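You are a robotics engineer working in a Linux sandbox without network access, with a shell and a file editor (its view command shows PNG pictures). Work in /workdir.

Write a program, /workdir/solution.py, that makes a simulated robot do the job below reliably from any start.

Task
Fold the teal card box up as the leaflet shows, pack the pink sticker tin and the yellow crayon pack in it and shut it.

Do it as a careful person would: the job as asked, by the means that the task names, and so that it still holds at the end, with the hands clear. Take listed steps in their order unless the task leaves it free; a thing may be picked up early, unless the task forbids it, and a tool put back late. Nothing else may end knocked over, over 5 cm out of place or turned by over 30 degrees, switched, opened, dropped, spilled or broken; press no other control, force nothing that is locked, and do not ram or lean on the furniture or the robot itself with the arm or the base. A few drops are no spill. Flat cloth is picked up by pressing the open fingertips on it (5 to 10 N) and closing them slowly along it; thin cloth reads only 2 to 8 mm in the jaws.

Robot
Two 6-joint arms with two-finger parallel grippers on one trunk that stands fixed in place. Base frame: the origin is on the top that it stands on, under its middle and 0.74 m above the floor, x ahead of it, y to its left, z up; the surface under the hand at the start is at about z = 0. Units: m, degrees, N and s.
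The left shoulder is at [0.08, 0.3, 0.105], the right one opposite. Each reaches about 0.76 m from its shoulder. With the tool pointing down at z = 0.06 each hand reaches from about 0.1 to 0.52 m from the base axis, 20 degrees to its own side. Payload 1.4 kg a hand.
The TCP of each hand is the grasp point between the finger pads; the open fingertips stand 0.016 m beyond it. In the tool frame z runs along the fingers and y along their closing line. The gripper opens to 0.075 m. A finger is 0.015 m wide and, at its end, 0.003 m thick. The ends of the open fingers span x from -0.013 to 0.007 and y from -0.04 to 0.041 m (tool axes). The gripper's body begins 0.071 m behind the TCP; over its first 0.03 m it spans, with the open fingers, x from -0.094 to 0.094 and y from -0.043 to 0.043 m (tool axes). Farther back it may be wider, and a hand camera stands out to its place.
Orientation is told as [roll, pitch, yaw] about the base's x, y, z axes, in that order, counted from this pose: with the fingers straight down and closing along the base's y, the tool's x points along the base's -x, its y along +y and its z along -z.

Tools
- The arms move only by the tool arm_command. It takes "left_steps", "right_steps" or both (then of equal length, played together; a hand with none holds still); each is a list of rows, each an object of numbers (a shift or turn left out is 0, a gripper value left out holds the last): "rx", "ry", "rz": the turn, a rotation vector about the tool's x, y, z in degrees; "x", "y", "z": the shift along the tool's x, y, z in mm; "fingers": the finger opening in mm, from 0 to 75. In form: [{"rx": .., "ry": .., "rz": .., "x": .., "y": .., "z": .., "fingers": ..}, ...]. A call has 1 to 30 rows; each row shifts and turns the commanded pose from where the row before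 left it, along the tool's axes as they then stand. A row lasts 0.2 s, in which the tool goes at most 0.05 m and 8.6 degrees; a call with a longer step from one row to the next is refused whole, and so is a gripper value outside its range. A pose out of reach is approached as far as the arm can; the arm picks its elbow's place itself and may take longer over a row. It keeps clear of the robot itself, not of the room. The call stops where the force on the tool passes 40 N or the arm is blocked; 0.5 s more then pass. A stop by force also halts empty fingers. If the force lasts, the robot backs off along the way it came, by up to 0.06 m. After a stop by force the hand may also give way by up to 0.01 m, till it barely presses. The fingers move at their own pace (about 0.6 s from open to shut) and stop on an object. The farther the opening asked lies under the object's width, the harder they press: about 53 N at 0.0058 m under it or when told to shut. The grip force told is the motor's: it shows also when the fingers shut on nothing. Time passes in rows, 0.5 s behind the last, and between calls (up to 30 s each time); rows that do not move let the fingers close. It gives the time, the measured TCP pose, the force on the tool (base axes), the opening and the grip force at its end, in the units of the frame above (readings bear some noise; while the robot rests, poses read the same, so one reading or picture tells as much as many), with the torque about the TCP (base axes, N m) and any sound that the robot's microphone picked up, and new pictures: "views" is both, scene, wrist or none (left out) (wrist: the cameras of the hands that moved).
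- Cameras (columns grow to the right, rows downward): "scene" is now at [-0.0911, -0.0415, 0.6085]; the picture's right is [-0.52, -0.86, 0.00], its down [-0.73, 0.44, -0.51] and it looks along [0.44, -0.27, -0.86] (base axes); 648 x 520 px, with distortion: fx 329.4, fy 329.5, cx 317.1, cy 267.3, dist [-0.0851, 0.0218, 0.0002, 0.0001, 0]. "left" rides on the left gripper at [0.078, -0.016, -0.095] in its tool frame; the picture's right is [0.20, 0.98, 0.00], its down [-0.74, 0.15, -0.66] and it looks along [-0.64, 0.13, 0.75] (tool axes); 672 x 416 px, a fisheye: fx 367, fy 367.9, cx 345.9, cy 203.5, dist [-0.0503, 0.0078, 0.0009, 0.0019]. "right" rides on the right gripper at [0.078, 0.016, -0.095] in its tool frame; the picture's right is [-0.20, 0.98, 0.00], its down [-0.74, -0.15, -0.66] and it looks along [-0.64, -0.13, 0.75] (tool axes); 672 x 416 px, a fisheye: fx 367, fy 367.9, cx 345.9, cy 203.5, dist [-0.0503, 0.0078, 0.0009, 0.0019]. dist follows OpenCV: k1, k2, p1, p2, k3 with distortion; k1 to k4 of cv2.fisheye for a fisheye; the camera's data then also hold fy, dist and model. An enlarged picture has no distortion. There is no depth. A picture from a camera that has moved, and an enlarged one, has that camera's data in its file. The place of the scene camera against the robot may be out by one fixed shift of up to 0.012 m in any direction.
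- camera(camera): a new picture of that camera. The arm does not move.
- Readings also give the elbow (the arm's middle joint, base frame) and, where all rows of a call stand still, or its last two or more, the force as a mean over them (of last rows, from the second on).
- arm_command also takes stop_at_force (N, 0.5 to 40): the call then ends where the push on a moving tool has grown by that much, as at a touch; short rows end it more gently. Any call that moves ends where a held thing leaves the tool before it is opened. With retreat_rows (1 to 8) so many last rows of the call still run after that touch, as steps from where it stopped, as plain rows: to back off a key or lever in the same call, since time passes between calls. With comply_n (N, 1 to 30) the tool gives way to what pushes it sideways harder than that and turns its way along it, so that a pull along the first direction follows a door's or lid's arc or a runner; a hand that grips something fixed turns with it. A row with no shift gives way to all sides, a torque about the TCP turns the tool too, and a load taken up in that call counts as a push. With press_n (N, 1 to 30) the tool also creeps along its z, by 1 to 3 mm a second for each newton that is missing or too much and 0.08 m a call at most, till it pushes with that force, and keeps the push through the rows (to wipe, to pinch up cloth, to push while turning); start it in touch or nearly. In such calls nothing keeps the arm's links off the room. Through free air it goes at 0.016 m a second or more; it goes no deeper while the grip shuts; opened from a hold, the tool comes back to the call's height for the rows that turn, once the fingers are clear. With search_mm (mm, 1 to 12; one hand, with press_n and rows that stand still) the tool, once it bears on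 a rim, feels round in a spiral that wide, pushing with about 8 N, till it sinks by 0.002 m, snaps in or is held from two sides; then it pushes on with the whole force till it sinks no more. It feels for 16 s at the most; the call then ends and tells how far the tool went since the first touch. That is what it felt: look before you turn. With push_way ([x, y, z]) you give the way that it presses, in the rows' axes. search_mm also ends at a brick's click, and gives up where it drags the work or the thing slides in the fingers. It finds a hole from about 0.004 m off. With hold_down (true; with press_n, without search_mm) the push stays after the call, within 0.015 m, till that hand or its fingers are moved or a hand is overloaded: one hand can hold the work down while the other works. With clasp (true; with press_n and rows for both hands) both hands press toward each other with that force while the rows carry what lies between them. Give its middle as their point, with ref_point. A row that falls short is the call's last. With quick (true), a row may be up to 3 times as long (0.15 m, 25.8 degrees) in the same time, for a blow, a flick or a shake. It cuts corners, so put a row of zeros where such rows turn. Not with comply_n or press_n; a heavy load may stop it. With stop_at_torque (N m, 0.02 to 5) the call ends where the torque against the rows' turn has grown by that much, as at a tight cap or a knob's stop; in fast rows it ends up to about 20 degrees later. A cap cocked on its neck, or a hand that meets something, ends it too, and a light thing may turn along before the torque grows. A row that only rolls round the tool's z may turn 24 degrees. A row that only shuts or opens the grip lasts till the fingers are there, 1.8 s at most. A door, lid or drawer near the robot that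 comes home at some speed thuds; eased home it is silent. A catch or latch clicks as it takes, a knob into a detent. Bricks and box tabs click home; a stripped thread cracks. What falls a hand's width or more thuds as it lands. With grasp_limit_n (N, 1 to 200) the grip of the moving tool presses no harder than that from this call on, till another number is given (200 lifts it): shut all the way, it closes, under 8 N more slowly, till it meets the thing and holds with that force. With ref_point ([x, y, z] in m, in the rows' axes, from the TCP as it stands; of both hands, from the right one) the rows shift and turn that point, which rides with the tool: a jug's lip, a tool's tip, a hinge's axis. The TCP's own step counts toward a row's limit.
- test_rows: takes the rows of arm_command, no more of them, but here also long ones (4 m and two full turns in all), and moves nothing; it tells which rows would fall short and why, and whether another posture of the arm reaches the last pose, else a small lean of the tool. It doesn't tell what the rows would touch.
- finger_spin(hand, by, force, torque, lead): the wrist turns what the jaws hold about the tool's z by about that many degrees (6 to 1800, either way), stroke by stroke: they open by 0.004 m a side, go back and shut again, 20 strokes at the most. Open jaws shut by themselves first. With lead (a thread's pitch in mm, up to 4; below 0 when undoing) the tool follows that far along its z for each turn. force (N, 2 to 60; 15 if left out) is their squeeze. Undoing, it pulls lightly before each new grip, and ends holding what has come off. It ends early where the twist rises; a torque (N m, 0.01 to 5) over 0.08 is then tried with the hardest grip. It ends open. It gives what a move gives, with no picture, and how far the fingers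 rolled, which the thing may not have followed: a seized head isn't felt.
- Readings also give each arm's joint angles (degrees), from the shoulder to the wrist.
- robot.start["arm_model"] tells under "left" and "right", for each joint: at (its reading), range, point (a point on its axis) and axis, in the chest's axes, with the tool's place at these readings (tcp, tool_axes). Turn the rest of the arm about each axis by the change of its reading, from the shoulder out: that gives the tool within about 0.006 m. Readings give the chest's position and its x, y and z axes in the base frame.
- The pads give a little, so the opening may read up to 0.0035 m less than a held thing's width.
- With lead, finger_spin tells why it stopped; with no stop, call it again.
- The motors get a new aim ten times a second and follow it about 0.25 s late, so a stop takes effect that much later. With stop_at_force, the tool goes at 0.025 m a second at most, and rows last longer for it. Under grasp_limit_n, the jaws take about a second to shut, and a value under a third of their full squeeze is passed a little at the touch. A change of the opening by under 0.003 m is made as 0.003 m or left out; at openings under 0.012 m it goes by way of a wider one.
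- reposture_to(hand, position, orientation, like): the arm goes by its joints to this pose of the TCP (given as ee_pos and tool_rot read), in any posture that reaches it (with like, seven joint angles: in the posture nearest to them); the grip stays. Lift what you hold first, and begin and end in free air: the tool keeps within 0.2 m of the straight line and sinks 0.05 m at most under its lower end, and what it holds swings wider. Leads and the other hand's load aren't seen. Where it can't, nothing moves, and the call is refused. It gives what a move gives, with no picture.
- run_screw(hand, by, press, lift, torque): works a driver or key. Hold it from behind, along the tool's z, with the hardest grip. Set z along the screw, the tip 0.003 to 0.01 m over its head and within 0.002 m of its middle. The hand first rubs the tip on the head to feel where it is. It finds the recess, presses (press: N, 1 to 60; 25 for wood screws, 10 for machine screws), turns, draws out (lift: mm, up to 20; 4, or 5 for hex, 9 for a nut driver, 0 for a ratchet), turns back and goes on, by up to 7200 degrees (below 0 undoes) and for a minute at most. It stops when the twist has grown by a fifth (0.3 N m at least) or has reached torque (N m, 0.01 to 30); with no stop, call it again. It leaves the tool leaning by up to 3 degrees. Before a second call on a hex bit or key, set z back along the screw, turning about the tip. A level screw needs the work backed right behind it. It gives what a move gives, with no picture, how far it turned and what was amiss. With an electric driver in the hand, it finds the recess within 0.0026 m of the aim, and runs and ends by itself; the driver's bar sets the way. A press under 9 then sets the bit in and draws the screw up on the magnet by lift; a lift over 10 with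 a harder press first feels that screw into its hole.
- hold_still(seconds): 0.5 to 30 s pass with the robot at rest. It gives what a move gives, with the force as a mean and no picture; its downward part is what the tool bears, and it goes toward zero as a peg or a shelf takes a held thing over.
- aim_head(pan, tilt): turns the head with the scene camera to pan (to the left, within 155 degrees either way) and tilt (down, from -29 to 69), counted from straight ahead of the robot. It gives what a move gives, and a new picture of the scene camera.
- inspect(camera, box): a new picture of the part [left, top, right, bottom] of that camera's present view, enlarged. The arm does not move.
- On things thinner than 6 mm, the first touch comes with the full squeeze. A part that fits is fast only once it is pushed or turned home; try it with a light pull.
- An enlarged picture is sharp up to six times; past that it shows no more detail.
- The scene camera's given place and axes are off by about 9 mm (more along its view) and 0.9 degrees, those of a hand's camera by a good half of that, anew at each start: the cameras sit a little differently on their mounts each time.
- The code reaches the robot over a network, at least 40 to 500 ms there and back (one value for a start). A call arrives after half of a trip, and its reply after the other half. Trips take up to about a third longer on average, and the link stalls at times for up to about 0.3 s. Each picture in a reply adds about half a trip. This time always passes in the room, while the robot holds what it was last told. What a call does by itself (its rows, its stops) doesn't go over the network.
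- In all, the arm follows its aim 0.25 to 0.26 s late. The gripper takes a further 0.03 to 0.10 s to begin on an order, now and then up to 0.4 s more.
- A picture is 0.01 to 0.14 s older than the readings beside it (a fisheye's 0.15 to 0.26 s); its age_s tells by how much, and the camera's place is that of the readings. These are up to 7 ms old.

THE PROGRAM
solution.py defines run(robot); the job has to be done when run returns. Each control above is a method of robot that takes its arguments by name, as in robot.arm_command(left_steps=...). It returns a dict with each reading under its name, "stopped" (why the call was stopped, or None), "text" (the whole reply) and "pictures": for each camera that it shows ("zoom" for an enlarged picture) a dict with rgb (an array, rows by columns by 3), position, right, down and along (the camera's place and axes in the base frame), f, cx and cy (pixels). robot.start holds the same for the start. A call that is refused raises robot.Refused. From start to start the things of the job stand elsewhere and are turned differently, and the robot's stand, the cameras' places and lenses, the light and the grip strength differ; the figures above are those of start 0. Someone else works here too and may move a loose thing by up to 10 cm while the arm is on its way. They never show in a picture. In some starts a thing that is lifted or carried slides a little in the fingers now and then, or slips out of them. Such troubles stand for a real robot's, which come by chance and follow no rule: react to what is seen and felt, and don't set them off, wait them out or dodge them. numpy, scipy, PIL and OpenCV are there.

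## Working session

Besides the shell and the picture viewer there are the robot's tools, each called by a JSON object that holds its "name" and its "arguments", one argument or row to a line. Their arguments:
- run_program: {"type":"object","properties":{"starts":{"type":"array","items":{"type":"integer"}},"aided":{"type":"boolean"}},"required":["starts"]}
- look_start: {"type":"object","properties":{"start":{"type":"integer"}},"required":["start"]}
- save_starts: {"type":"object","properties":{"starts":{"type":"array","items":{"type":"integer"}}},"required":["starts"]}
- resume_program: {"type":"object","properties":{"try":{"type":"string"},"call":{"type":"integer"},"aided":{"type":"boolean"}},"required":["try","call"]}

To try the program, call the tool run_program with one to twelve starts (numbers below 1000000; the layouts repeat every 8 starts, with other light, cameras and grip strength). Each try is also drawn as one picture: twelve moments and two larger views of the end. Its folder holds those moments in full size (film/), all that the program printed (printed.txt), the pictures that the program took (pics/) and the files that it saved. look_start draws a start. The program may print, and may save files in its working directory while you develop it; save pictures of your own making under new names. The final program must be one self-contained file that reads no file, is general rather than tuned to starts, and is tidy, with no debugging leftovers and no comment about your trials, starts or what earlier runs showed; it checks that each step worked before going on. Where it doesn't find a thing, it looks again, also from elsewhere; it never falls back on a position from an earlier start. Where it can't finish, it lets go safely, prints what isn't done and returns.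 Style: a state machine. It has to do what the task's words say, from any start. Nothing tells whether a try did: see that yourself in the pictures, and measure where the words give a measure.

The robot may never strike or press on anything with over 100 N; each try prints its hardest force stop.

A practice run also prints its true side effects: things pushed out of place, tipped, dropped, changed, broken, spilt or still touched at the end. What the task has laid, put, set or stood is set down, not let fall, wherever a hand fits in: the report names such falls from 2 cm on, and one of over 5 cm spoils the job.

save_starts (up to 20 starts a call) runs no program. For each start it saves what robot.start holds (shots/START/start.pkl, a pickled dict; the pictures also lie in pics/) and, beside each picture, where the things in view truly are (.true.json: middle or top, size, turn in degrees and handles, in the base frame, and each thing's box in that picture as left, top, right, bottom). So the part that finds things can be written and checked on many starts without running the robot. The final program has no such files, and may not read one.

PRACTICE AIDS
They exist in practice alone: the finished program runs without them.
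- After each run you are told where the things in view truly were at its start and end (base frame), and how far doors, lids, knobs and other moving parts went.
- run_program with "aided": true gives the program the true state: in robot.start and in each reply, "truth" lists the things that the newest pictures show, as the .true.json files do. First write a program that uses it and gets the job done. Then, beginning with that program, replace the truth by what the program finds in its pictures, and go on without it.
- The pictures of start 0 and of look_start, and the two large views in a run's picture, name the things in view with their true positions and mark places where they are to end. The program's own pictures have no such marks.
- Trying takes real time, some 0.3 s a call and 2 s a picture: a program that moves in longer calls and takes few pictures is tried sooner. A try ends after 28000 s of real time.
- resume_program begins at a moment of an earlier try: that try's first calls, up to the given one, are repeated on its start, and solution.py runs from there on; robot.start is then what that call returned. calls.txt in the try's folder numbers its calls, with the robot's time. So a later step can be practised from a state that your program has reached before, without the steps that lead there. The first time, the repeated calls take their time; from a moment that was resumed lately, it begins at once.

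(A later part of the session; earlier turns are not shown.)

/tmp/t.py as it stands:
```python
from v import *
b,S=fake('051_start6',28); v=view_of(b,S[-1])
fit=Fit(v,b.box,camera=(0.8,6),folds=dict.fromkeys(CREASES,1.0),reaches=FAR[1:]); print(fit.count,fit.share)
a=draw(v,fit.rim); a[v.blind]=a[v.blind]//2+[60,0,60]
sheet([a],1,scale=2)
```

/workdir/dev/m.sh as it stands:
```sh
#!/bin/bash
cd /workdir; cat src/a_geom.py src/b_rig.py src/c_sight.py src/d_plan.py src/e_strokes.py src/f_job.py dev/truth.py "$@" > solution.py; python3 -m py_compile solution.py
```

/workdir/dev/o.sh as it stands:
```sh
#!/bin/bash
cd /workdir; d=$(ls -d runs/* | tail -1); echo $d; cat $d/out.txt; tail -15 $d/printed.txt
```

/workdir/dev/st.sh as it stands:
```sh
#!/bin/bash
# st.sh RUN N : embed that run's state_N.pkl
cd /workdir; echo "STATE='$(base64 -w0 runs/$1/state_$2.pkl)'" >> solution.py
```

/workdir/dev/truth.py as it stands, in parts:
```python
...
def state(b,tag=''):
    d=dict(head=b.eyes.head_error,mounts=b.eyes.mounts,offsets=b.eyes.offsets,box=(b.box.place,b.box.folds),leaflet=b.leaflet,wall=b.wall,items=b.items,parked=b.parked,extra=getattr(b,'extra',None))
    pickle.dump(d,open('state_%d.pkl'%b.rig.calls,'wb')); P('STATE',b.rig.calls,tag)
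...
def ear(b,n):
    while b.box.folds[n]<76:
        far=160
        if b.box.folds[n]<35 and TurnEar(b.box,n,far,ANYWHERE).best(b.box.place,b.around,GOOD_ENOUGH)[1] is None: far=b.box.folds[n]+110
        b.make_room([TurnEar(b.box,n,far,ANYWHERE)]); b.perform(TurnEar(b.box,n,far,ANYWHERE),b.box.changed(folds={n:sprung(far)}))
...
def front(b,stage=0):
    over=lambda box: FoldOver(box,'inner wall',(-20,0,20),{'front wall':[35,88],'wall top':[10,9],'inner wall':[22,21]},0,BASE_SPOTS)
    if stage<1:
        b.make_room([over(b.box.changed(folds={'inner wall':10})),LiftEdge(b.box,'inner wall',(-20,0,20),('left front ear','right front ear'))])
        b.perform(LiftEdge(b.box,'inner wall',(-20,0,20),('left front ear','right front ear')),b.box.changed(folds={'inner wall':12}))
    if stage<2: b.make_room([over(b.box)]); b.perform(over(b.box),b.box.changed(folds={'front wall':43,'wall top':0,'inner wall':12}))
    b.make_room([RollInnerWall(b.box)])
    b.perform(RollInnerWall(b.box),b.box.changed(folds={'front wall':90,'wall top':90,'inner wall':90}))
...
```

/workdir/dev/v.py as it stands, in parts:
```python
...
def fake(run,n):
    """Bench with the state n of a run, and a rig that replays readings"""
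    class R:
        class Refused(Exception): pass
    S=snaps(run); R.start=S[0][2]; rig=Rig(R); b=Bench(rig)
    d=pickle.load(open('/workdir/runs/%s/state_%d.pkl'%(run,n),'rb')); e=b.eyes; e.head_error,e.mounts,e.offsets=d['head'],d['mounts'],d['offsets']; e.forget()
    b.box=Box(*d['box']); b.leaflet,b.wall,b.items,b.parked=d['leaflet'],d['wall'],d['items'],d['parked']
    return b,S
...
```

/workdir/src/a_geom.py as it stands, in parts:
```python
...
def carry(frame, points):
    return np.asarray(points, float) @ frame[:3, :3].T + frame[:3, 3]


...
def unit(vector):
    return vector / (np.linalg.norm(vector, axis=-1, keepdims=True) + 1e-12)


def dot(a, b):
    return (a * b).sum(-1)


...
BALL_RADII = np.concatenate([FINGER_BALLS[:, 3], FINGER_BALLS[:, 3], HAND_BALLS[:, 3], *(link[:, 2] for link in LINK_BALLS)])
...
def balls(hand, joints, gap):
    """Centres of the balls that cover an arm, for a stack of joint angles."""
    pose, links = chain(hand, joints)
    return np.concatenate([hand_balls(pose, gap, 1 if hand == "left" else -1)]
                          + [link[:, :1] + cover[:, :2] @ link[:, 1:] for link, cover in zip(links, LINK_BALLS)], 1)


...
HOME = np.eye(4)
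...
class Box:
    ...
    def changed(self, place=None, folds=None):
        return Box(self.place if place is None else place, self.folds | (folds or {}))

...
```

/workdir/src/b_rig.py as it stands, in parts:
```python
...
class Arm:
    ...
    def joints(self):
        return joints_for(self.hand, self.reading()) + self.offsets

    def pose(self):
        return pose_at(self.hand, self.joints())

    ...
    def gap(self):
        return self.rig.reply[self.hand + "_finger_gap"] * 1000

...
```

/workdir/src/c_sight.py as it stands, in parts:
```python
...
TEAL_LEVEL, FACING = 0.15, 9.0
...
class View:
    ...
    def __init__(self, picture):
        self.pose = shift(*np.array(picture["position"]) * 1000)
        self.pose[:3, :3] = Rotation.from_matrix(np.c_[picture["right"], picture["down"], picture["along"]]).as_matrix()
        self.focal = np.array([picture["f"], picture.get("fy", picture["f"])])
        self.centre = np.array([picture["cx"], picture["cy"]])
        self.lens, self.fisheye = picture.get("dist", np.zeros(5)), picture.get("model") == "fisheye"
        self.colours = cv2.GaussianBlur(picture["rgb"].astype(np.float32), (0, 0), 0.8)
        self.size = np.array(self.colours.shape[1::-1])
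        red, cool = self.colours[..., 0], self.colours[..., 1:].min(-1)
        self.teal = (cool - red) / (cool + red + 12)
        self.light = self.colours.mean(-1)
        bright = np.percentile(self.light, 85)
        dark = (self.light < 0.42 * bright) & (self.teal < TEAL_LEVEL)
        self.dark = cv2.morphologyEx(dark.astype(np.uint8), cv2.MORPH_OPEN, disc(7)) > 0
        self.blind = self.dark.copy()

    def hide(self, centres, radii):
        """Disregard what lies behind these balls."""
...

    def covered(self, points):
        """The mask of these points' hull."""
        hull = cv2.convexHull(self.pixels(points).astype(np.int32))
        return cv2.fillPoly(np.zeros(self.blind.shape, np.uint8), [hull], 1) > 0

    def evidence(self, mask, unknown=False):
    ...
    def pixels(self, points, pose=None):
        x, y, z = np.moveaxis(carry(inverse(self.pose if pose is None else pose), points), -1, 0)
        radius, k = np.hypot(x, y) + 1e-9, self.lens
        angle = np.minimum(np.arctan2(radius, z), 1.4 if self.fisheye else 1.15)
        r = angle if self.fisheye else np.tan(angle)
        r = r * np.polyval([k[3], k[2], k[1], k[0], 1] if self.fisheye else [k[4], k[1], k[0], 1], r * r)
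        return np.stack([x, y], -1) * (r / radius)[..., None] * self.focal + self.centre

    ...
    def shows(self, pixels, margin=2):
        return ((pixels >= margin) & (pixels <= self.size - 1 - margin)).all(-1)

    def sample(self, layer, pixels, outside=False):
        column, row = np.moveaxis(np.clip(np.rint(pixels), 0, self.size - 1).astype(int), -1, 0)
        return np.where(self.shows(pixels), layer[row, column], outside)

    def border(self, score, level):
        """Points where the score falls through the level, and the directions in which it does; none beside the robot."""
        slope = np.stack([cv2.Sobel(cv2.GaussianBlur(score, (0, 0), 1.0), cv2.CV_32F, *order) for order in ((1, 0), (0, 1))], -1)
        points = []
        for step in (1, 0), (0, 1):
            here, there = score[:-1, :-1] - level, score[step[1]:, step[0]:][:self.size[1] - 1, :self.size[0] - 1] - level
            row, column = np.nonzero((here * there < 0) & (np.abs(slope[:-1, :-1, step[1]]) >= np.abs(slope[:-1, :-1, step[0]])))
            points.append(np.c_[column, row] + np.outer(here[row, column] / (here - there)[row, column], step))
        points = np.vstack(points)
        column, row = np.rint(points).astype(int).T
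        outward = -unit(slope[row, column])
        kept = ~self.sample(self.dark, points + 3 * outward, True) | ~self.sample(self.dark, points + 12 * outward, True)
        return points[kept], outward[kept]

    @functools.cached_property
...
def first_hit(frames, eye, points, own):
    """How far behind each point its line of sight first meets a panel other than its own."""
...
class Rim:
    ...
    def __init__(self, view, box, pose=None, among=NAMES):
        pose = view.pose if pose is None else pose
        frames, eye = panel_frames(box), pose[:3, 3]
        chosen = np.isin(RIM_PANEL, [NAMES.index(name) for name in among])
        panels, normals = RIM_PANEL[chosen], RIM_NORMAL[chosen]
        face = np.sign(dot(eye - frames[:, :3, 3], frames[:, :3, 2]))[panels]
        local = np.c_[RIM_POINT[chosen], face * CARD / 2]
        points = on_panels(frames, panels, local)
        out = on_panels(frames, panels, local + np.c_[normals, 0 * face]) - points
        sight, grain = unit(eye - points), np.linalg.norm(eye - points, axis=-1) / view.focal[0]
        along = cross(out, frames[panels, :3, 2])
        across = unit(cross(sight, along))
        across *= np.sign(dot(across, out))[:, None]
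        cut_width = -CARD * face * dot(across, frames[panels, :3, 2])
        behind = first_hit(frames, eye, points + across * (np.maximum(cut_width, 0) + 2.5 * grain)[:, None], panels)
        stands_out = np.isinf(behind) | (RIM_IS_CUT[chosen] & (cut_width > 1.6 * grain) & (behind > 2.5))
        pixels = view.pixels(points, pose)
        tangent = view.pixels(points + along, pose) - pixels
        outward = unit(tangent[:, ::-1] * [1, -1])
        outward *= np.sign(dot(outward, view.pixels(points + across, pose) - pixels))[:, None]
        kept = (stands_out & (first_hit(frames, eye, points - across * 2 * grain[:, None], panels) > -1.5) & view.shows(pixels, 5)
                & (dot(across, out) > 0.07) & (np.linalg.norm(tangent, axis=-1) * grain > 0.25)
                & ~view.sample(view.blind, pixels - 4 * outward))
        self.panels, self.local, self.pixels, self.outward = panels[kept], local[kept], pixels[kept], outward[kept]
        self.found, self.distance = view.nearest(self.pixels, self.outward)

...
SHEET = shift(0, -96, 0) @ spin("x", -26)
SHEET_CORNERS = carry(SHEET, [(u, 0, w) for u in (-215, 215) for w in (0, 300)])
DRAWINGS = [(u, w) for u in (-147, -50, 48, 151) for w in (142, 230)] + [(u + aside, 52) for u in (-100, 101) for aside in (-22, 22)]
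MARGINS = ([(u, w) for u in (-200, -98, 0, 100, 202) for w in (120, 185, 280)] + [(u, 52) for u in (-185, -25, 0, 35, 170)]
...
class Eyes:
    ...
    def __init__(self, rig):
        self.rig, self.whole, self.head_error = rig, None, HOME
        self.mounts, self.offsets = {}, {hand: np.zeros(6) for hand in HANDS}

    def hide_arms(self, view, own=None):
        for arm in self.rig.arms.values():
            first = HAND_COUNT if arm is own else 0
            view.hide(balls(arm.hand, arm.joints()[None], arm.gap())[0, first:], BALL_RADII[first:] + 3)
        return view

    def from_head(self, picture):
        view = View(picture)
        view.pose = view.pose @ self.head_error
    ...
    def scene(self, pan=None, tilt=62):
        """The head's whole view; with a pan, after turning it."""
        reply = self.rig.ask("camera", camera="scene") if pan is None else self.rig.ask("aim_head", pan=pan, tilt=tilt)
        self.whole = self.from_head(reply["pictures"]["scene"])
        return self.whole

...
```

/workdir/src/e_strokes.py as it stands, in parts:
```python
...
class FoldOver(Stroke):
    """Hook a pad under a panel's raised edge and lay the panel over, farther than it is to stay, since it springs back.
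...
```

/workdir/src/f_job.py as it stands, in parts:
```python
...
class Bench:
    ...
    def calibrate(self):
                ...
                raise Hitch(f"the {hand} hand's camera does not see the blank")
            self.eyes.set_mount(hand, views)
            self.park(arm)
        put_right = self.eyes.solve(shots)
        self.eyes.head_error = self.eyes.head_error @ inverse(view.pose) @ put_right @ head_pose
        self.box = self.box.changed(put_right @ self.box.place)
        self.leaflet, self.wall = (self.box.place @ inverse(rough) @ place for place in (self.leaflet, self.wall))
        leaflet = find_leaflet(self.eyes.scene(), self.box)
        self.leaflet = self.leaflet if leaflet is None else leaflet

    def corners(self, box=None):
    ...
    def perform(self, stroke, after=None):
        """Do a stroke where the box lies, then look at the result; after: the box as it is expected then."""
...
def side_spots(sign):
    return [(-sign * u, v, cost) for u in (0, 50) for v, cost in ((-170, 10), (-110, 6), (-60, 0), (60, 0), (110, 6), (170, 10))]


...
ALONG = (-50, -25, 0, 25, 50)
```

View /tmp/m0.png

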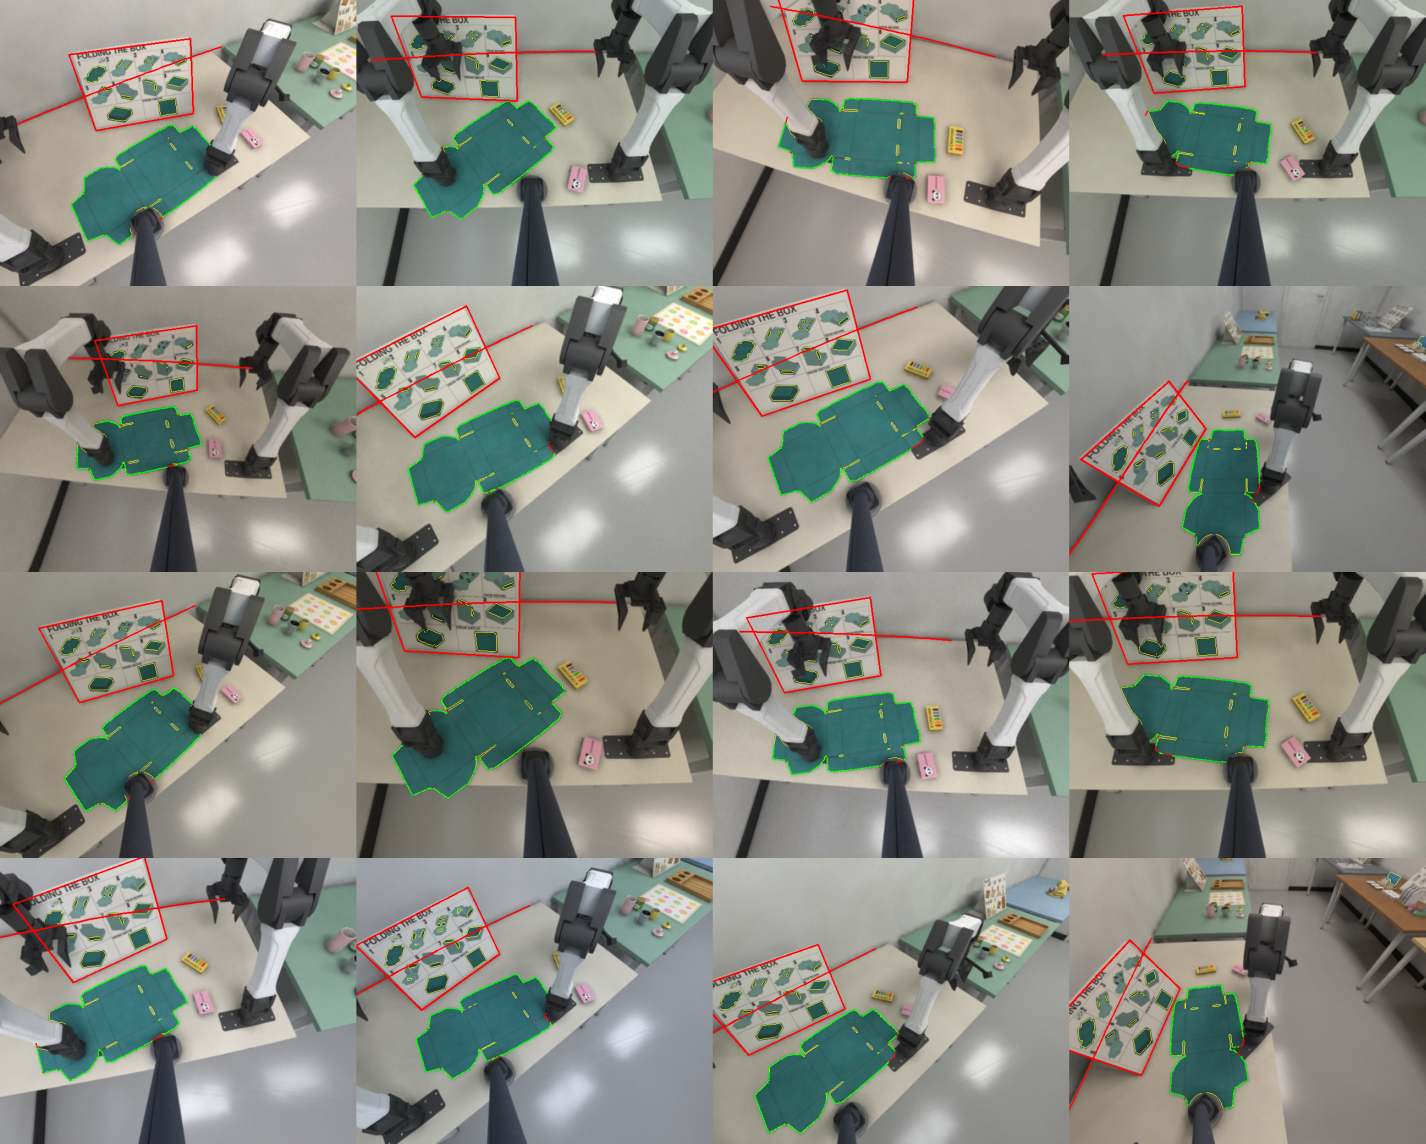

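```bash
cd /workdir; cat > dev/py.sh <<'E'
#!/bin/bash
PYTHONPATH=$PYTHONPATH:/workdir/dev python3 "$@"
E
chmod +x dev/py.sh; dev/py.sh /tmp/t.py
```

```text
191 0.5968586387434555
```

View /tmp/m0.png

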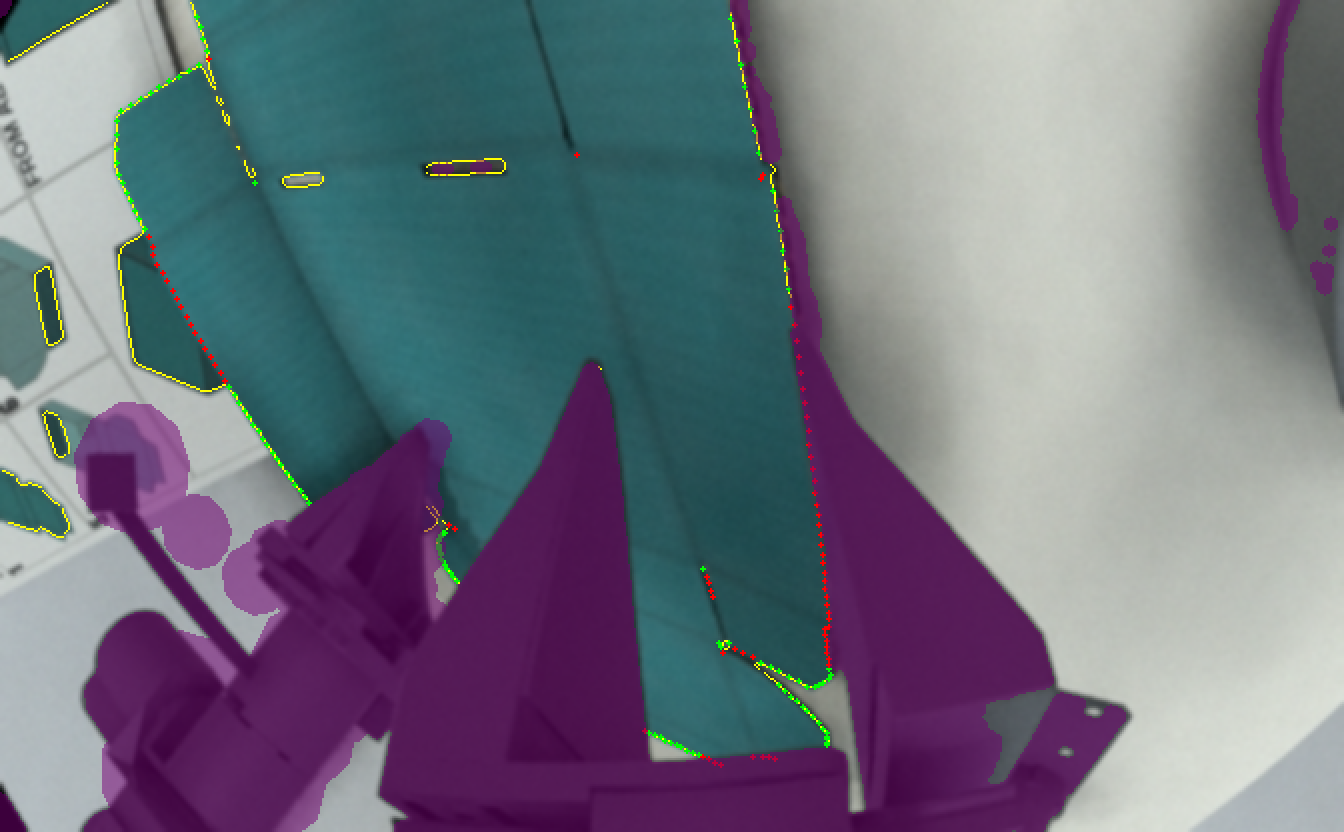

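```bash
cd /workdir; python3 - <<'E'
import re
p='src/c_sight.py'; s=open(p).read()
s=s.replace("""        self.blind = self.dark.copy()
""","""        self.blind, self.leaflet = self.dark.copy(), np.zeros_like(self.dark)
""")
s=s.replace("""        kept = ~self.sample(self.dark, points + 3 * outward, True) | ~self.sample(self.dark, points + 12 * outward, True)
        return points[kept], outward[kept]
""","""        kept = ~self.beside_dark(points, outward)
        return points[kept], outward[kept]

    def beside_dark(self, pixels, outward):
        return self.sample(self.dark, pixels + 3 * outward, True) & self.sample(self.dark, pixels + 12 * outward, True)
""")
s=s.replace("""        kept = (stands_out & (first_hit(frames, eye, points - across * 2 * grain[:, None], panels) > -1.5) & view.shows(pixels, 5)
                & (dot(across, out) > 0.07) & (np.linalg.norm(tangent, axis=-1) * grain > 0.25)
                & ~view.sample(view.blind, pixels - 4 * outward))
""","""        on_drawing = view.sample(view.leaflet, pixels) & (view.sample(view.teal, pixels + 4 * outward) > TEAL_LEVEL)
        kept = (stands_out & (first_hit(frames, eye, points - across * 2 * grain[:, None], panels) > -1.5) & view.shows(pixels, 5)
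                & (dot(across, out) > 0.07) & (np.linalg.norm(tangent, axis=-1) * grain > 0.25)
                & ~view.sample(view.blind, pixels - 4 * outward) & ~view.beside_dark(pixels, outward) & ~on_drawing)
""")
s=s.replace("""        self.rig, self.whole, self.head_error = rig, None, HOME
""","""        self.rig, self.whole, self.head_error, self.leaflet = rig, None, HOME, None
""")
s=s.replace("""            view.hide(balls(arm.hand, arm.joints()[None], arm.gap())[0, first:], BALL_RADII[first:] + 3)
        return view
""","""            view.hide(balls(arm.hand, arm.joints()[None], arm.gap())[0, first:], BALL_RADII[first:] + 3)
        if self.leaflet is not None:
            view.leaflet = view.covered(carry(self.leaflet, SHEET_RIM))
        return view
""")
s=s.replace("""DRAWINGS = [(u, w)""","""SHEET_RIM = carry(SHEET, [(u, 0, w) for u in range(-180, 181, 30) for w in (10, 130, 260)])
DRAWINGS = [(u, w)""",1)
s=s.replace("""    def covered(self, points):
        \"\"\"The mask of these points' hull.\"\"\"
        hull = cv2.convexHull(self.pixels(points).astype(np.int32))
        return cv2.fillPoly(np.zeros(self.blind.shape, np.uint8), [hull], 1) > 0
""","""    def covered(self, points):
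        \"\"\"The mask of the hull of those points that lie before the camera.\"\"\"
        points, mask = points[unit(points - self.pose[:3, 3]) @ self.pose[:3, 2] > 0.2], np.zeros(self.blind.shape, np.uint8)
        return (cv2.fillPoly(mask, [cv2.convexHull(self.pixels(points).astype(np.int32))], 1) if len(points) else mask) > 0
""")
open(p,'w').write(s)
p='src/f_job.py'; s=open(p).read()
s=s.replace("""        self.leaflet = self.leaflet if leaflet is None else leaflet
""","""        self.eyes.leaflet = self.leaflet = self.leaflet if leaflet is None else leaflet
""")
open(p,'w').write(s)
for p in 'dev/truth.py','dev/v.py':
    s=open(p).read()
    s=s.replace("b.leaflet,b.wall,b.items,b.parked=d['leaflet'],d['wall'],d['items'],d['parked']","b.leaflet,b.wall,b.items,b.parked=d['leaflet'],d['wall'],d['items'],d['parked']; e.leaflet=b.leaflet")
    open(p,'w').write(s)
E
cat > /tmp/x.py <<'E'
def main(b):
    n='left side'
    b.perform(FoldOver(b.box,n,ALONG,{n:[152]},12,side_spots(-1),('left front ear','left back ear')),b.box.changed(folds={n:80}))
    for n in ('right front ear','left front ear','right back ear','left back ear'): ear(b,n)
    front(b)
E
dev/m.sh /tmp/x.py; dev/py.sh /tmp/t.py; dev/st.sh 051_start6 28; head -3 runs/051_start6/calls.txt; wc -l runs/051_start6/calls.txt
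```

```text
127 0.8740157480314961
1 0.1 s camera
2 2.6 s reposture_to
3 8.1 s arm_command
107 runs/051_start6/calls.txt
```

```bash
cd /workdir; python3 - <<'E'
p='dev/truth.py'; s=open(p).read()
s=s.replace("extra=getattr(b,'extra',None))","extra=getattr(b,'extra',None),calls=b.rig.calls)")
s=s.replace("e.leaflet=b.leaflet; e.scene()","e.leaflet=b.leaflet; rig.calls=d.get('calls',100); e.scene()")
open(p,'w').write(s)
E
dev/m.sh /tmp/x.py; dev/st.sh 051_start6 28; sed -n 98,102p runs/051_start6/calls.txt
```

```text
98 284.3 s arm_command
99 286.5 s arm_command
100 286.7 s inspect
101 293.6 s arm_command
102 298.0 s arm_command
```

{"name": "resume_program", "arguments": {
  "try": "051_start6",
  "call": 100,
  "aided": true
}}

```text
start 6: the program ran to its end; ended at 890 s after 219 calls; force stops 0; side effects: none; picture: runs/052_start6/film.png
truly, at the start (base frame, m): teal card box middle [0.214, -0.122, 0.002], turned 1.0 degrees; pink sticker tin middle [0.169, -0.439, 0.009], turned 30.0 degrees; teal card box inside top [0.214, -0.12, 0.003], turned 1.0 degrees; yellow crayon pack middle [0.328, -0.404, 0.008], turned 32.0 degrees; teal card box right lid wing middle [0.321, 0.099, 0.002], turned to 0.0 degrees (shut 90.0, open 0.0); teal card box lid flap middle [0.211, 0.196, 0.002], turned to 0.0 degrees (shut 90.0, open 0.0); teal card box lid middle [0.212, 0.095, 0.002], turned to 0.0 degrees (shut 90.0, open 0.0); teal card box right back ear middle [0.334, -0.013, 0.002], turned to 0.0 degrees (shut 90.0, open 0.0); card box leaflet middle [0.515, -0.027, 0.133], turned -98.0 degrees; teal card box left lid wing middle [0.102, 0.097, 0.002], turned to 0.0 degrees (shut 90.0, open 0.0); teal card box back wall middle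 [0.213, -0.011, 0.002], turned to -0.0 degrees (shut 90.0, open 0.0); teal card box inner wall middle [0.216, -0.297, 0.002], turned to -0.0 degrees (shut 90.0, open 0.0); teal card box wall top middle [0.216, -0.265, 0.002], turned to -0.0 degrees (shut 90.0, open 0.0); teal card box left front ear middle [0.095, -0.231, 0.002], turned to -0.0 degrees (shut 90.0, open 0.0); teal card box right side middle [0.335, -0.12, 0.002], turned to -0.0 degrees (shut 90.0, open 0.0); teal card box front wall middle [0.215, -0.232, 0.002], turned to -0.0 degrees (shut 90.0, open 0.0)
truly, at the end (base frame, m): teal card box middle [0.306, 0.104, 0.002], turned -14.0 degrees; pink sticker tin middle [0.169, -0.439, 0.009], turned 30.0 degrees; teal card box inside top [0.307, 0.106, 0.003], turned -14.0 degrees; yellow crayon pack middle [0.328, -0.404, 0.008], turned 32.0 degrees; teal card box left lid wing middle [0.255, 0.344, 0.002], turned to 0.3 degrees (shut 90.0, open 0.0); teal card box lid flap middle [0.386, 0.411, 0.002], turned to 0.1 degrees (shut 90.0, open 0.0); teal card box lid middle [0.361, 0.314, 0.002], turned to 0.1 degrees (shut 90.0, open 0.0); teal card box left back ear middle [0.257, 0.202, 0.038], turned to 82.1 degrees (shut 90.0, open 0.0)
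truly, parts that move: teal card box right lid wing turns from 90 (shut) to 0 (open) degrees: 0 at the start, 0 to 0.6 on the way, 0.5 at the end; teal card box lid flap turns from 90 (shut) to 0 (open) degrees: 0 at the start, 0 to 0.1 on the way, 0.1 at the end; teal card box lid turns from 90 (shut) to 0 (open) degrees: 0 at the start, -0.1 to 4 on the way, 0.1 at the end; teal card box right back ear turns from 90 (shut) to 0 (open) degrees: 0 at the start, -2.4 to 159.2 on the way, 81.7 at the end; teal card box left lid wing turns from 90 (shut) to 0 (open) degrees: 0 at the start, 0 to 0.4 on the way, 0.3 at the end; teal card box back wall turns from 90 (shut) to 0 (open) degrees: -0 at the start, -5.4 to 1.8 on the way, -0.1 at the end; teal card box inner wall turns from 90 (shut) to 0 (open) degrees: -0 at the start, -0 to 3 on the way, 0.3 at the end; teal card box wall top turns from 90 (shut) to 0 (open) degrees: -0 at the start, -0.3 to 1.6 on the way, -0.3 at the end
```

```bash
cd /workdir; dev/o.sh | cut -c1-190
```

```text
runs/052_start6
-- FoldOver 17.0 right (-50, -30, 0, 1) [array([50., 60.,  3.])] call 101
hold l tip [37.  64.9  0.8] lag [-0.7 -0.6  0. ] F [-1.3  4.8 16.1] gap 0.0 box 288 109 1 0 rs=73 ls=8
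register right 126 0.87 [ 0.4 -2.8 -1.8]
error 2.7404305247735117
over r tip [-53.4 -49.1  30.8] lag [-3.4  6.1 -0.6] F [-2.6  4.3  5.4] gap 36.0 box 291 105 3 0 rs=73 ls=135
press r tip [-53.7 -51.7  27.3] lag [-3.6  3.5 -0.1] F [ 0.7  2.4 11.9] gap 36.0 box 291 105 3 0 lbe=-14 lfe=-14 rs=73 ls=142
look 412 0.97 {'left side': np.float64(0.2)}
   seen-true [-8.8  4.7  1.4] bw-2 rlw-2 lf+2
STATE 123 
SET r tip [-284.9 -626.8  187. ] lag [-1.   0.4 -0.1] F [-0.5  0.2  0.1] gap 36.0 box 291 105 3 0 rs=73 ls=78
MOVE to [282.2 109.7 -10.7] 14.4
-- Carry 20.0 left  [] call 123
register left 178 0.93 [ 0.3  1.8 -0.1]
gripped l tip [-109.     3.8   32.4] lag [-0.1  1.  -0.4] F [-0.4 -0.2 -0.5] gap 2.4 box 293 105 3 0 
look 416 0.96 {}
   seen-true [-8.8  4.8  1.4] bw-2 lf+2
STATE 134 
SET l tip [-337.1  369.7  187.4] lag [-0.6  0.7  0.4] F [ 1.3 -1.8 -1.6] gap 36.4 box 292 105 -12 0 rs=73 ls=77
-- TurnEar 19.0 right (12, -1) [array([ -0., 110.,   3.])] call 134
hold l tip [-14.1 113.3   3.4] lag [-1.8  0.5  0. ] F [-3.   1.2 14.2] gap 0.0 box 292 105 -12 0 
register right 206 0.9 [ 0.9 -0.1  1. ]
gripped r tip [  93.5 -115.1   34.3] lag [-1.7 -0.3 -0.3] F [-1.5 -1.3  1.4] gap 2.0 box 292 105 -12 0 
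round r tip [ 45.3 -63.   40.1] lag [-0.3 -2.5  1.8] F [2.3 1.3 2.7] gap 2.0 box 292 105 -12 1 rfe=109 rs=88
back r tip [ 51.9 -98.8  38.7] lag [-0.4 -0.3  0.7] F [-1.3 -4.4  1.9] gap 2.0 box 292 105 -12 0 rfe=55 rs=87
look 423 0.96 {'right front ear': np.float64(0.3)}
   seen-true [-8.8  4.8  1.4] bw-3 l+2 lf+2
STATE 152 
SET r tip [-112.7 -679.5  188.4] lag [ 1.3 -0.2  1.4] F [ 0.5  1.1 -0.7] gap 24.1 box 292 105 -12 0 rfe=54 rs=76 ls=77
MOVE to [263.2  29.8   4.4] 12.750757749752935
-- Carry 20.0 left  [] call 152
register left 157 0.97 [-0.2  1.2  0.3]
gripped l tip [-110.5    1.    31.1] lag [-0.9  1.4 -1.5] F [ 0.1 -0.3 -0.9] gap 2.4 box 293 105 -12 0 
look 416 0.97 {}
   seen-true [-7.1  2.9  1.5] lf+2
STATE 163 
SET l tip [-210.8  520.9  186.9] lag [-0.1 -0.2 -0.1] F [ 0.5 -0.5 -2.5] gap 36.4 box 274 25 3 0 rfe=54 rs=75 ls=75
-- TurnEar 14.9 right (12, -1) [array([-50., 170.,   3.])] call 163
hold l tip [-61.9 172.1   5.3] lag [-0.6  0.2 -0. ] F [ 0.2  0.1 12.4] gap 0.0 box 274 25 3 0 
register right 145 0.97 [-0.8  1.6  2.4]
gripped r tip [ 63.1 -95.4  43.2] lag [ 0.9  0.9 -0.3] F [-2.  -1.6  0.5] gap 2.0 box 274 24 3 0 
round r tip [ 70.3 -36.9  38.2] lag [-2.7 -4.4  1.3] F [2.8 1.1 3.7] gap 2.0 box 274 24 3 0 rfe=158 rs=86
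back r tip [ 49.8 -75.7  41.1] lag [1.1 1.3 0.8] F [2.8 2.2 2.4] gap 2.0 box 274 24 3 0 rfe=85 rs=83
look 420 0.98 {'right front ear': np.float64(0.3)}
   seen-true [-6.9  3.7  1.4] lf+2
STATE 183 
SET r tip [-259.8 -547.7  185.4] lag [ 0.5  0.6 -1.7] F [-0.1 -0.3 -0.3] gap 24.1 box 274 24 3 0 rfe=83 rs=76 ls=75
MOVE to [227.1  27.7 -10.9] 13.6
-- Carry 20.0 right  [] call 183
register right 211 0.99 [ 0.1 -0.5 -1.6]
gripped r tip [-107.8    0.5   31.5] lag [ 0.7 -0.7 -1. ] F [ 0.1  1.7 -0.3] gap 2.4 box 276 24 2 0 
look 368 0.82 {}
   seen-true [-8.3  3.2  1.3] lbe+6
STATE 194 
SET r tip [ -71.3 -592.   186.3] lag [ 0.4 -0.5 -0.8] F [-1.6 -1.   1.1] gap 36.4 box 238 26 -13 0 rfe=83 rs=76 ls=74
-- TurnEar 10.3 right (-12, -1) [array([50., 40.,  3.])] call 194
hold l tip [39.3 42.5  3.5] lag [-1.  -0.1  0. ] F [-0.5  0.6 13. ] gap 0.0 box 238 26 -13 0 
register right 174 0.93 [-1.8 -0.  -1.3]
gripped r tip [-110.2 -121.2   33.7] lag [-0.8 -0.1 -0.4] F [-1.   0.2  1.1] gap 2.0 box 238 26 -12 0 ls=71
round r tip [-67.  -69.8  37.8] lag [-4.8 -5.5 -0.4] F [-5.6 -1.8 12.6] gap 2.0 box 239 26 -12 0 lfe=105 ls=84
back r tip [ -72.5 -104.4   38.5] lag [-5.3 -1.9  0.5] F [-2.  -6.4  4.9] gap 2.7 box 239 26 -12 0 lfe=53 ls=83
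look 373 0.96 {'left front ear': np.float64(8.0)}
   seen-true [-9.1  3.2  1.1] lbe+8
STATE 214 
SET r tip [ -75.4 -590.7  186.3] lag [-0.1  0.8 -0.7] F [ 0.4 -1.7  1.9] gap 24.5 box 239 26 -12 0 rfe=83 lfe=53 rs=76 ls=78
-- TurnEar 12.1 right (18, 1) [array([ 50., 240.,   3.])] call 214
hold l tip [ 34.5 242.2   3. ] lag [-1.3  0.1 -0.1] F [-1.8  0.1 14.2] gap 0.0 box 239 26 -12 0 
register right 159 0.89 [ 0.1 -0.2  0.2]
gripped r tip [ -76.5 -104.2   43.4] lag [ 1.9 -1.8 -1.9] F [-1.   1.   1.5] gap 2.0 box 239 26 -12 1 l=4 bw=-5
round r tip [-87.7 -44.3  41.6] lag [-0.4 -3.9  4.7] F [-0.5 -4.   6.3] gap 2.0 box 239 27 -13 2 bw=2 lfe=160 ls=89
back r tip [-63.5 -85.7  41. ] lag [-1.8 -1.9 -0.1] F [1.6 0.9 0.1] gap 2.0 box 239 27 -13 0 lfe=84 ls=85
look 373 0.96 {'left front ear': np.float64(8.0)}
   seen-true [-9.4  2.7  1.2] lbe+9
STATE 232 
SET r tip [ -69.9 -593.1  185.8] lag [ 2.6 -0.3 -1.3] F [ 0.2 -1.1  0.2] gap 24.1 box 239 27 -13 0 rfe=83 lfe=83 rs=75 ls=78
-- TurnEar 17.0 left (12, -1) [array([ -50., -170.,    3.])] call 232
hold r tip [ -55.4 -171.5    4.6] lag [ 0.8 -1.1 -0. ] F [-0.  -0.3 11.6] gap 0.0 box 239 27 -13 0 
register left 154 0.95 [ 1.1 -1.1 -1.7]
gripped l tip [ 88.6 122.4  33.1] lag [-1.8 -0.4 -1.3] F [-1.3  0.3  0. ] gap 2.0 box 239 27 -13 0 rs=74
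round l tip [67.8 41.1 37.2] lag [-1.4 -0.3  0.3] F [-2.9  1.1 -1.9] gap 2.0 box 238 27 -13 1 rs=87 rbe=159
back l tip [40.6 85.  38.2] lag [-0.1  0.3 -0.1] F [ 2.7 -1.4  0.3] gap 2.0 box 238 27 -13 0 rs=88 rbe=83
look 377 0.96 {'right back ear': np.float64(0.3)}
   seen-true [-8.4  3.   1.4] lbe+9
STATE 252 
SET l tip [-306.4  451.9  187.2] lag [ 0.2 -0.2  0.2] F [-0.   0.6  1.1] gap 24.1 box 238 27 -13 0 rfe=83 lfe=83 rs=76 ls=78 rbe=82
MOVE to [289.6 110.  -11.4] 13.0
-- Carry 18.4 right  [] call 252
register right 228 0.9 [-2.2  1.7 -3.2]
gripped r tip [-112.6  -41.    32.9] lag [-0.9 -0.5  1.1] F [0.2 1.2 0.5] gap 2.4 box 240 25 -13 0 ls=72
look 367 0.9 {}
   seen-true [-10.8   5.1   1. ] lbe+8 l+2
STATE 263 
SET r tip [-110.3 -684.   186.7] lag [ 0.  -1.2 -0.3] F [-0.2 -1.3  1.6] gap 36.4 box 302 104 -13 0 rfe=83 lfe=83 rs=76 ls=72 rbe=82
-- TurnEar 13.4 left (12, 1) [array([ -50., -170.,    3.])] call 263
hold r tip [ -58.8 -169.1    3.7] lag [-0.2 -0.7 -0. ] F [-1.2 -2.9 13.3] gap 0.0 box 302 104 -13 0 
register left 148 0.91 [-0.3 -3.1 -0.4]
gripped l tip [-114.9  120.3   36.2] lag [-0.3  0.3  0.6] F [-0.5  1.7  0.4] gap 2.0 box 302 104 -13 0 lbe=8 ls=67
round l tip [-72.   57.   38.2] lag [-1.6 -2.2  0.1] F [-0.5 -0.2  4.1] gap 2.0 box 303 104 -13 0 lbe=117 ls=88
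back l tip [-72.5  98.7  38. ] lag [-0.4 -1.7 -0.1] F [ 3.3 -0.4  0.3] gap 2.0 box 303 104 -13 0 lbe=60 fw=-2 ls=87
look 361 0.95 {'left back ear': np.float64(8.0)}
   seen-true [-10.9   5.    1.1] lbe-53 l+2
STATE 281 
SET l tip [-355.9  358.9  186.1] lag [ 0.6 -0.1 -0.9] F [ 1.  -2.2 -2.4] gap 24.1 box 303 104 -13 0 lbe=59 rfe=83 lfe=83 rs=76 ls=78 rbe=82
-- TurnEar 14.1 left (12, 1) [array([  50., -170.,    3.])] call 281
hold r tip [  40.  -167.3    0.9] lag [-1.5 -0.6 -0. ] F [ 2.   1.5 14.4] gap 0.0 box 303 104 -13 0 
register left 151 0.9 [ 0.9 -3.9 -0.2]
gripped l tip [-113.9  120.5   35.5] lag [0.3 0.1 0.1] F [-1.  -0.  -1.1] gap 0.0 box 303 104 -13 0 
round l tip [-89.4  39.6  36.6] lag [ 2.   0.  -0.3] F [ 2.1 -1.8  0.2] gap 0.0 box 303 104 -13 0 lbe=144 ls=65
back l tip [-65.8  84.9  38.1] lag [-0.9  0.8 -0.2] F [1.9 1.  0.8] gap 0.0 box 303 104 -13 0 lbe=85 ls=68
look 373 0.95 {'left back ear': np.float64(0.6)}
   seen-true [-9.7  4.7  1.3] l+3
STATE 299 
SET l tip [-356.6  359.7  186.4] lag [-0.1  0.7 -0.6] F [ 1.  -1.  -2.6] gap 24.1 box 303 104 -13 0 lbe=74 rfe=83 lfe=83 rs=76 ls=68 rbe=82
-- TurnEar 15.8 left (6, 1) [array([  50., -170.,    3.])] call 299
hold r tip [  43.3 -167.9    2.4] lag [ 0.1 -1.3  0. ] F [-1.4 -2.9 11.8] gap 0.0 box 303 104 -13 0 
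register left 239 0.94 [-0.6 -2.4 -0.8]
gripped l tip [-79.6  90.9  47.2] lag [-1.7 -0.7 -0.4] F [ 0.2 -0.8  2.3] gap 2.0 box 303 104 -13 0 
round l tip [-93.5  37.5  36.8] lag [ 0.4  0.7 -0.1] F [ 1.6 -2.9  0.8] gap 2.0 box 306 104 -14 2 lbe=158 bw=2 iw=3 wt=2 fw=-6 ls=85
back l tip [-74.6  82.5  45.9] lag [2.6 1.2 0.1] F [ 3.1 -0.1  0.9] gap 2.0 box 306 104 -14 0 lbe=84 ls=72
look 380 0.93 {'left back ear': np.float64(0.6)}
   seen-true [-10.3   5.5   1.4] lbe+2 l+2
STATE 318 
SET l tip [-367.6  352.   187.2] lag [-0.2  1.8  0.2] F [-0.7  0.4 -0.2] gap 24.1 box 306 104 -14 0 lbe=82 rfe=83 lfe=83 rs=76 ls=72 rbe=82
-- LiftEdge 20.0 left (0, 0, -1) [] call 318
Traceback (most recent call last):
  File "solution.py", line 1656, in run
    try: main(begin(robot))
         ~~~~^^^^^^^^^^^^^^
  File "solution.py", line 1710, in main
    front(b)
    ~~~~~^^^
  File "solution.py", line 1675, in front
    b.perform(LiftEdge(b.box,'inner wall',(-20,0,20),('left front ear','right front ear')),b.box.changed(folds={'inner wall':12}))
    ~~~~~~~~~^^^^^^^^^^^^^^^^^^^^^^^^^^^^^^^^^^^^^^^^^^^^^^^^^^^^^^^^^^^^^^^^^^^^^^^^^^^^^^^^^^^^^^^^^^^^^^^^^^^^^^^^^^^^^^^^^^^^^
  File "solution.py", line 1520, in perform
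    stroke.do(self, arm, settings, holds)
    ~~~~~~~~~^^^^^^^^^^^^^^^^^^^^^^^^^^^^
  File "solution.py", line 1176, in do
    arm.travel(shift(z=35) @ landing, job.room(), self.opening)
    ~~~~~~~~~~^^^^^^^^^^^^^^^^^^^^^^^^^^^^^^^^^^^^^^^^^^^^^^^^^
  File "solution.py", line 1690, in travel
    try: _travel(s,*a,**k)
         ~~~~~~~^^^^^^^^^^
  File "solution.py", line 460, in travel
    self.play(pose_at(self.hand, np.vstack([joint_line(a, b, 5.0)[1:] for a, b in zip(way, way[1:])])), gap, **options)
    ~~~~~~~~~^^^^^^^^^^^^^^^^^^^^^^^^^^^^^^^^^^^^^^^^^^^^^^^^^^^^^^^^^^^^^^^^^^^^^^^^^^^^^^^^^^^^^^^^^^^^^^^^^^^^^^^^^^
  File "solution.py", line 1683, in play
    if not n or len(poses)<=n or 'press_n' in k or SLOW[1]: return _play(s,poses,gaps,**k)
                                                                   ~~~~~^^^^^^^^^^^^^^^^^^
  File "solution.py", line 413, in play
    raise Hitch(f"{self.hand} arm: {trouble}")
<run_path>.Hitch: left arm: stopped in row 5 (left hand): the arm was blocked; the commanded pose is now the measured one
```

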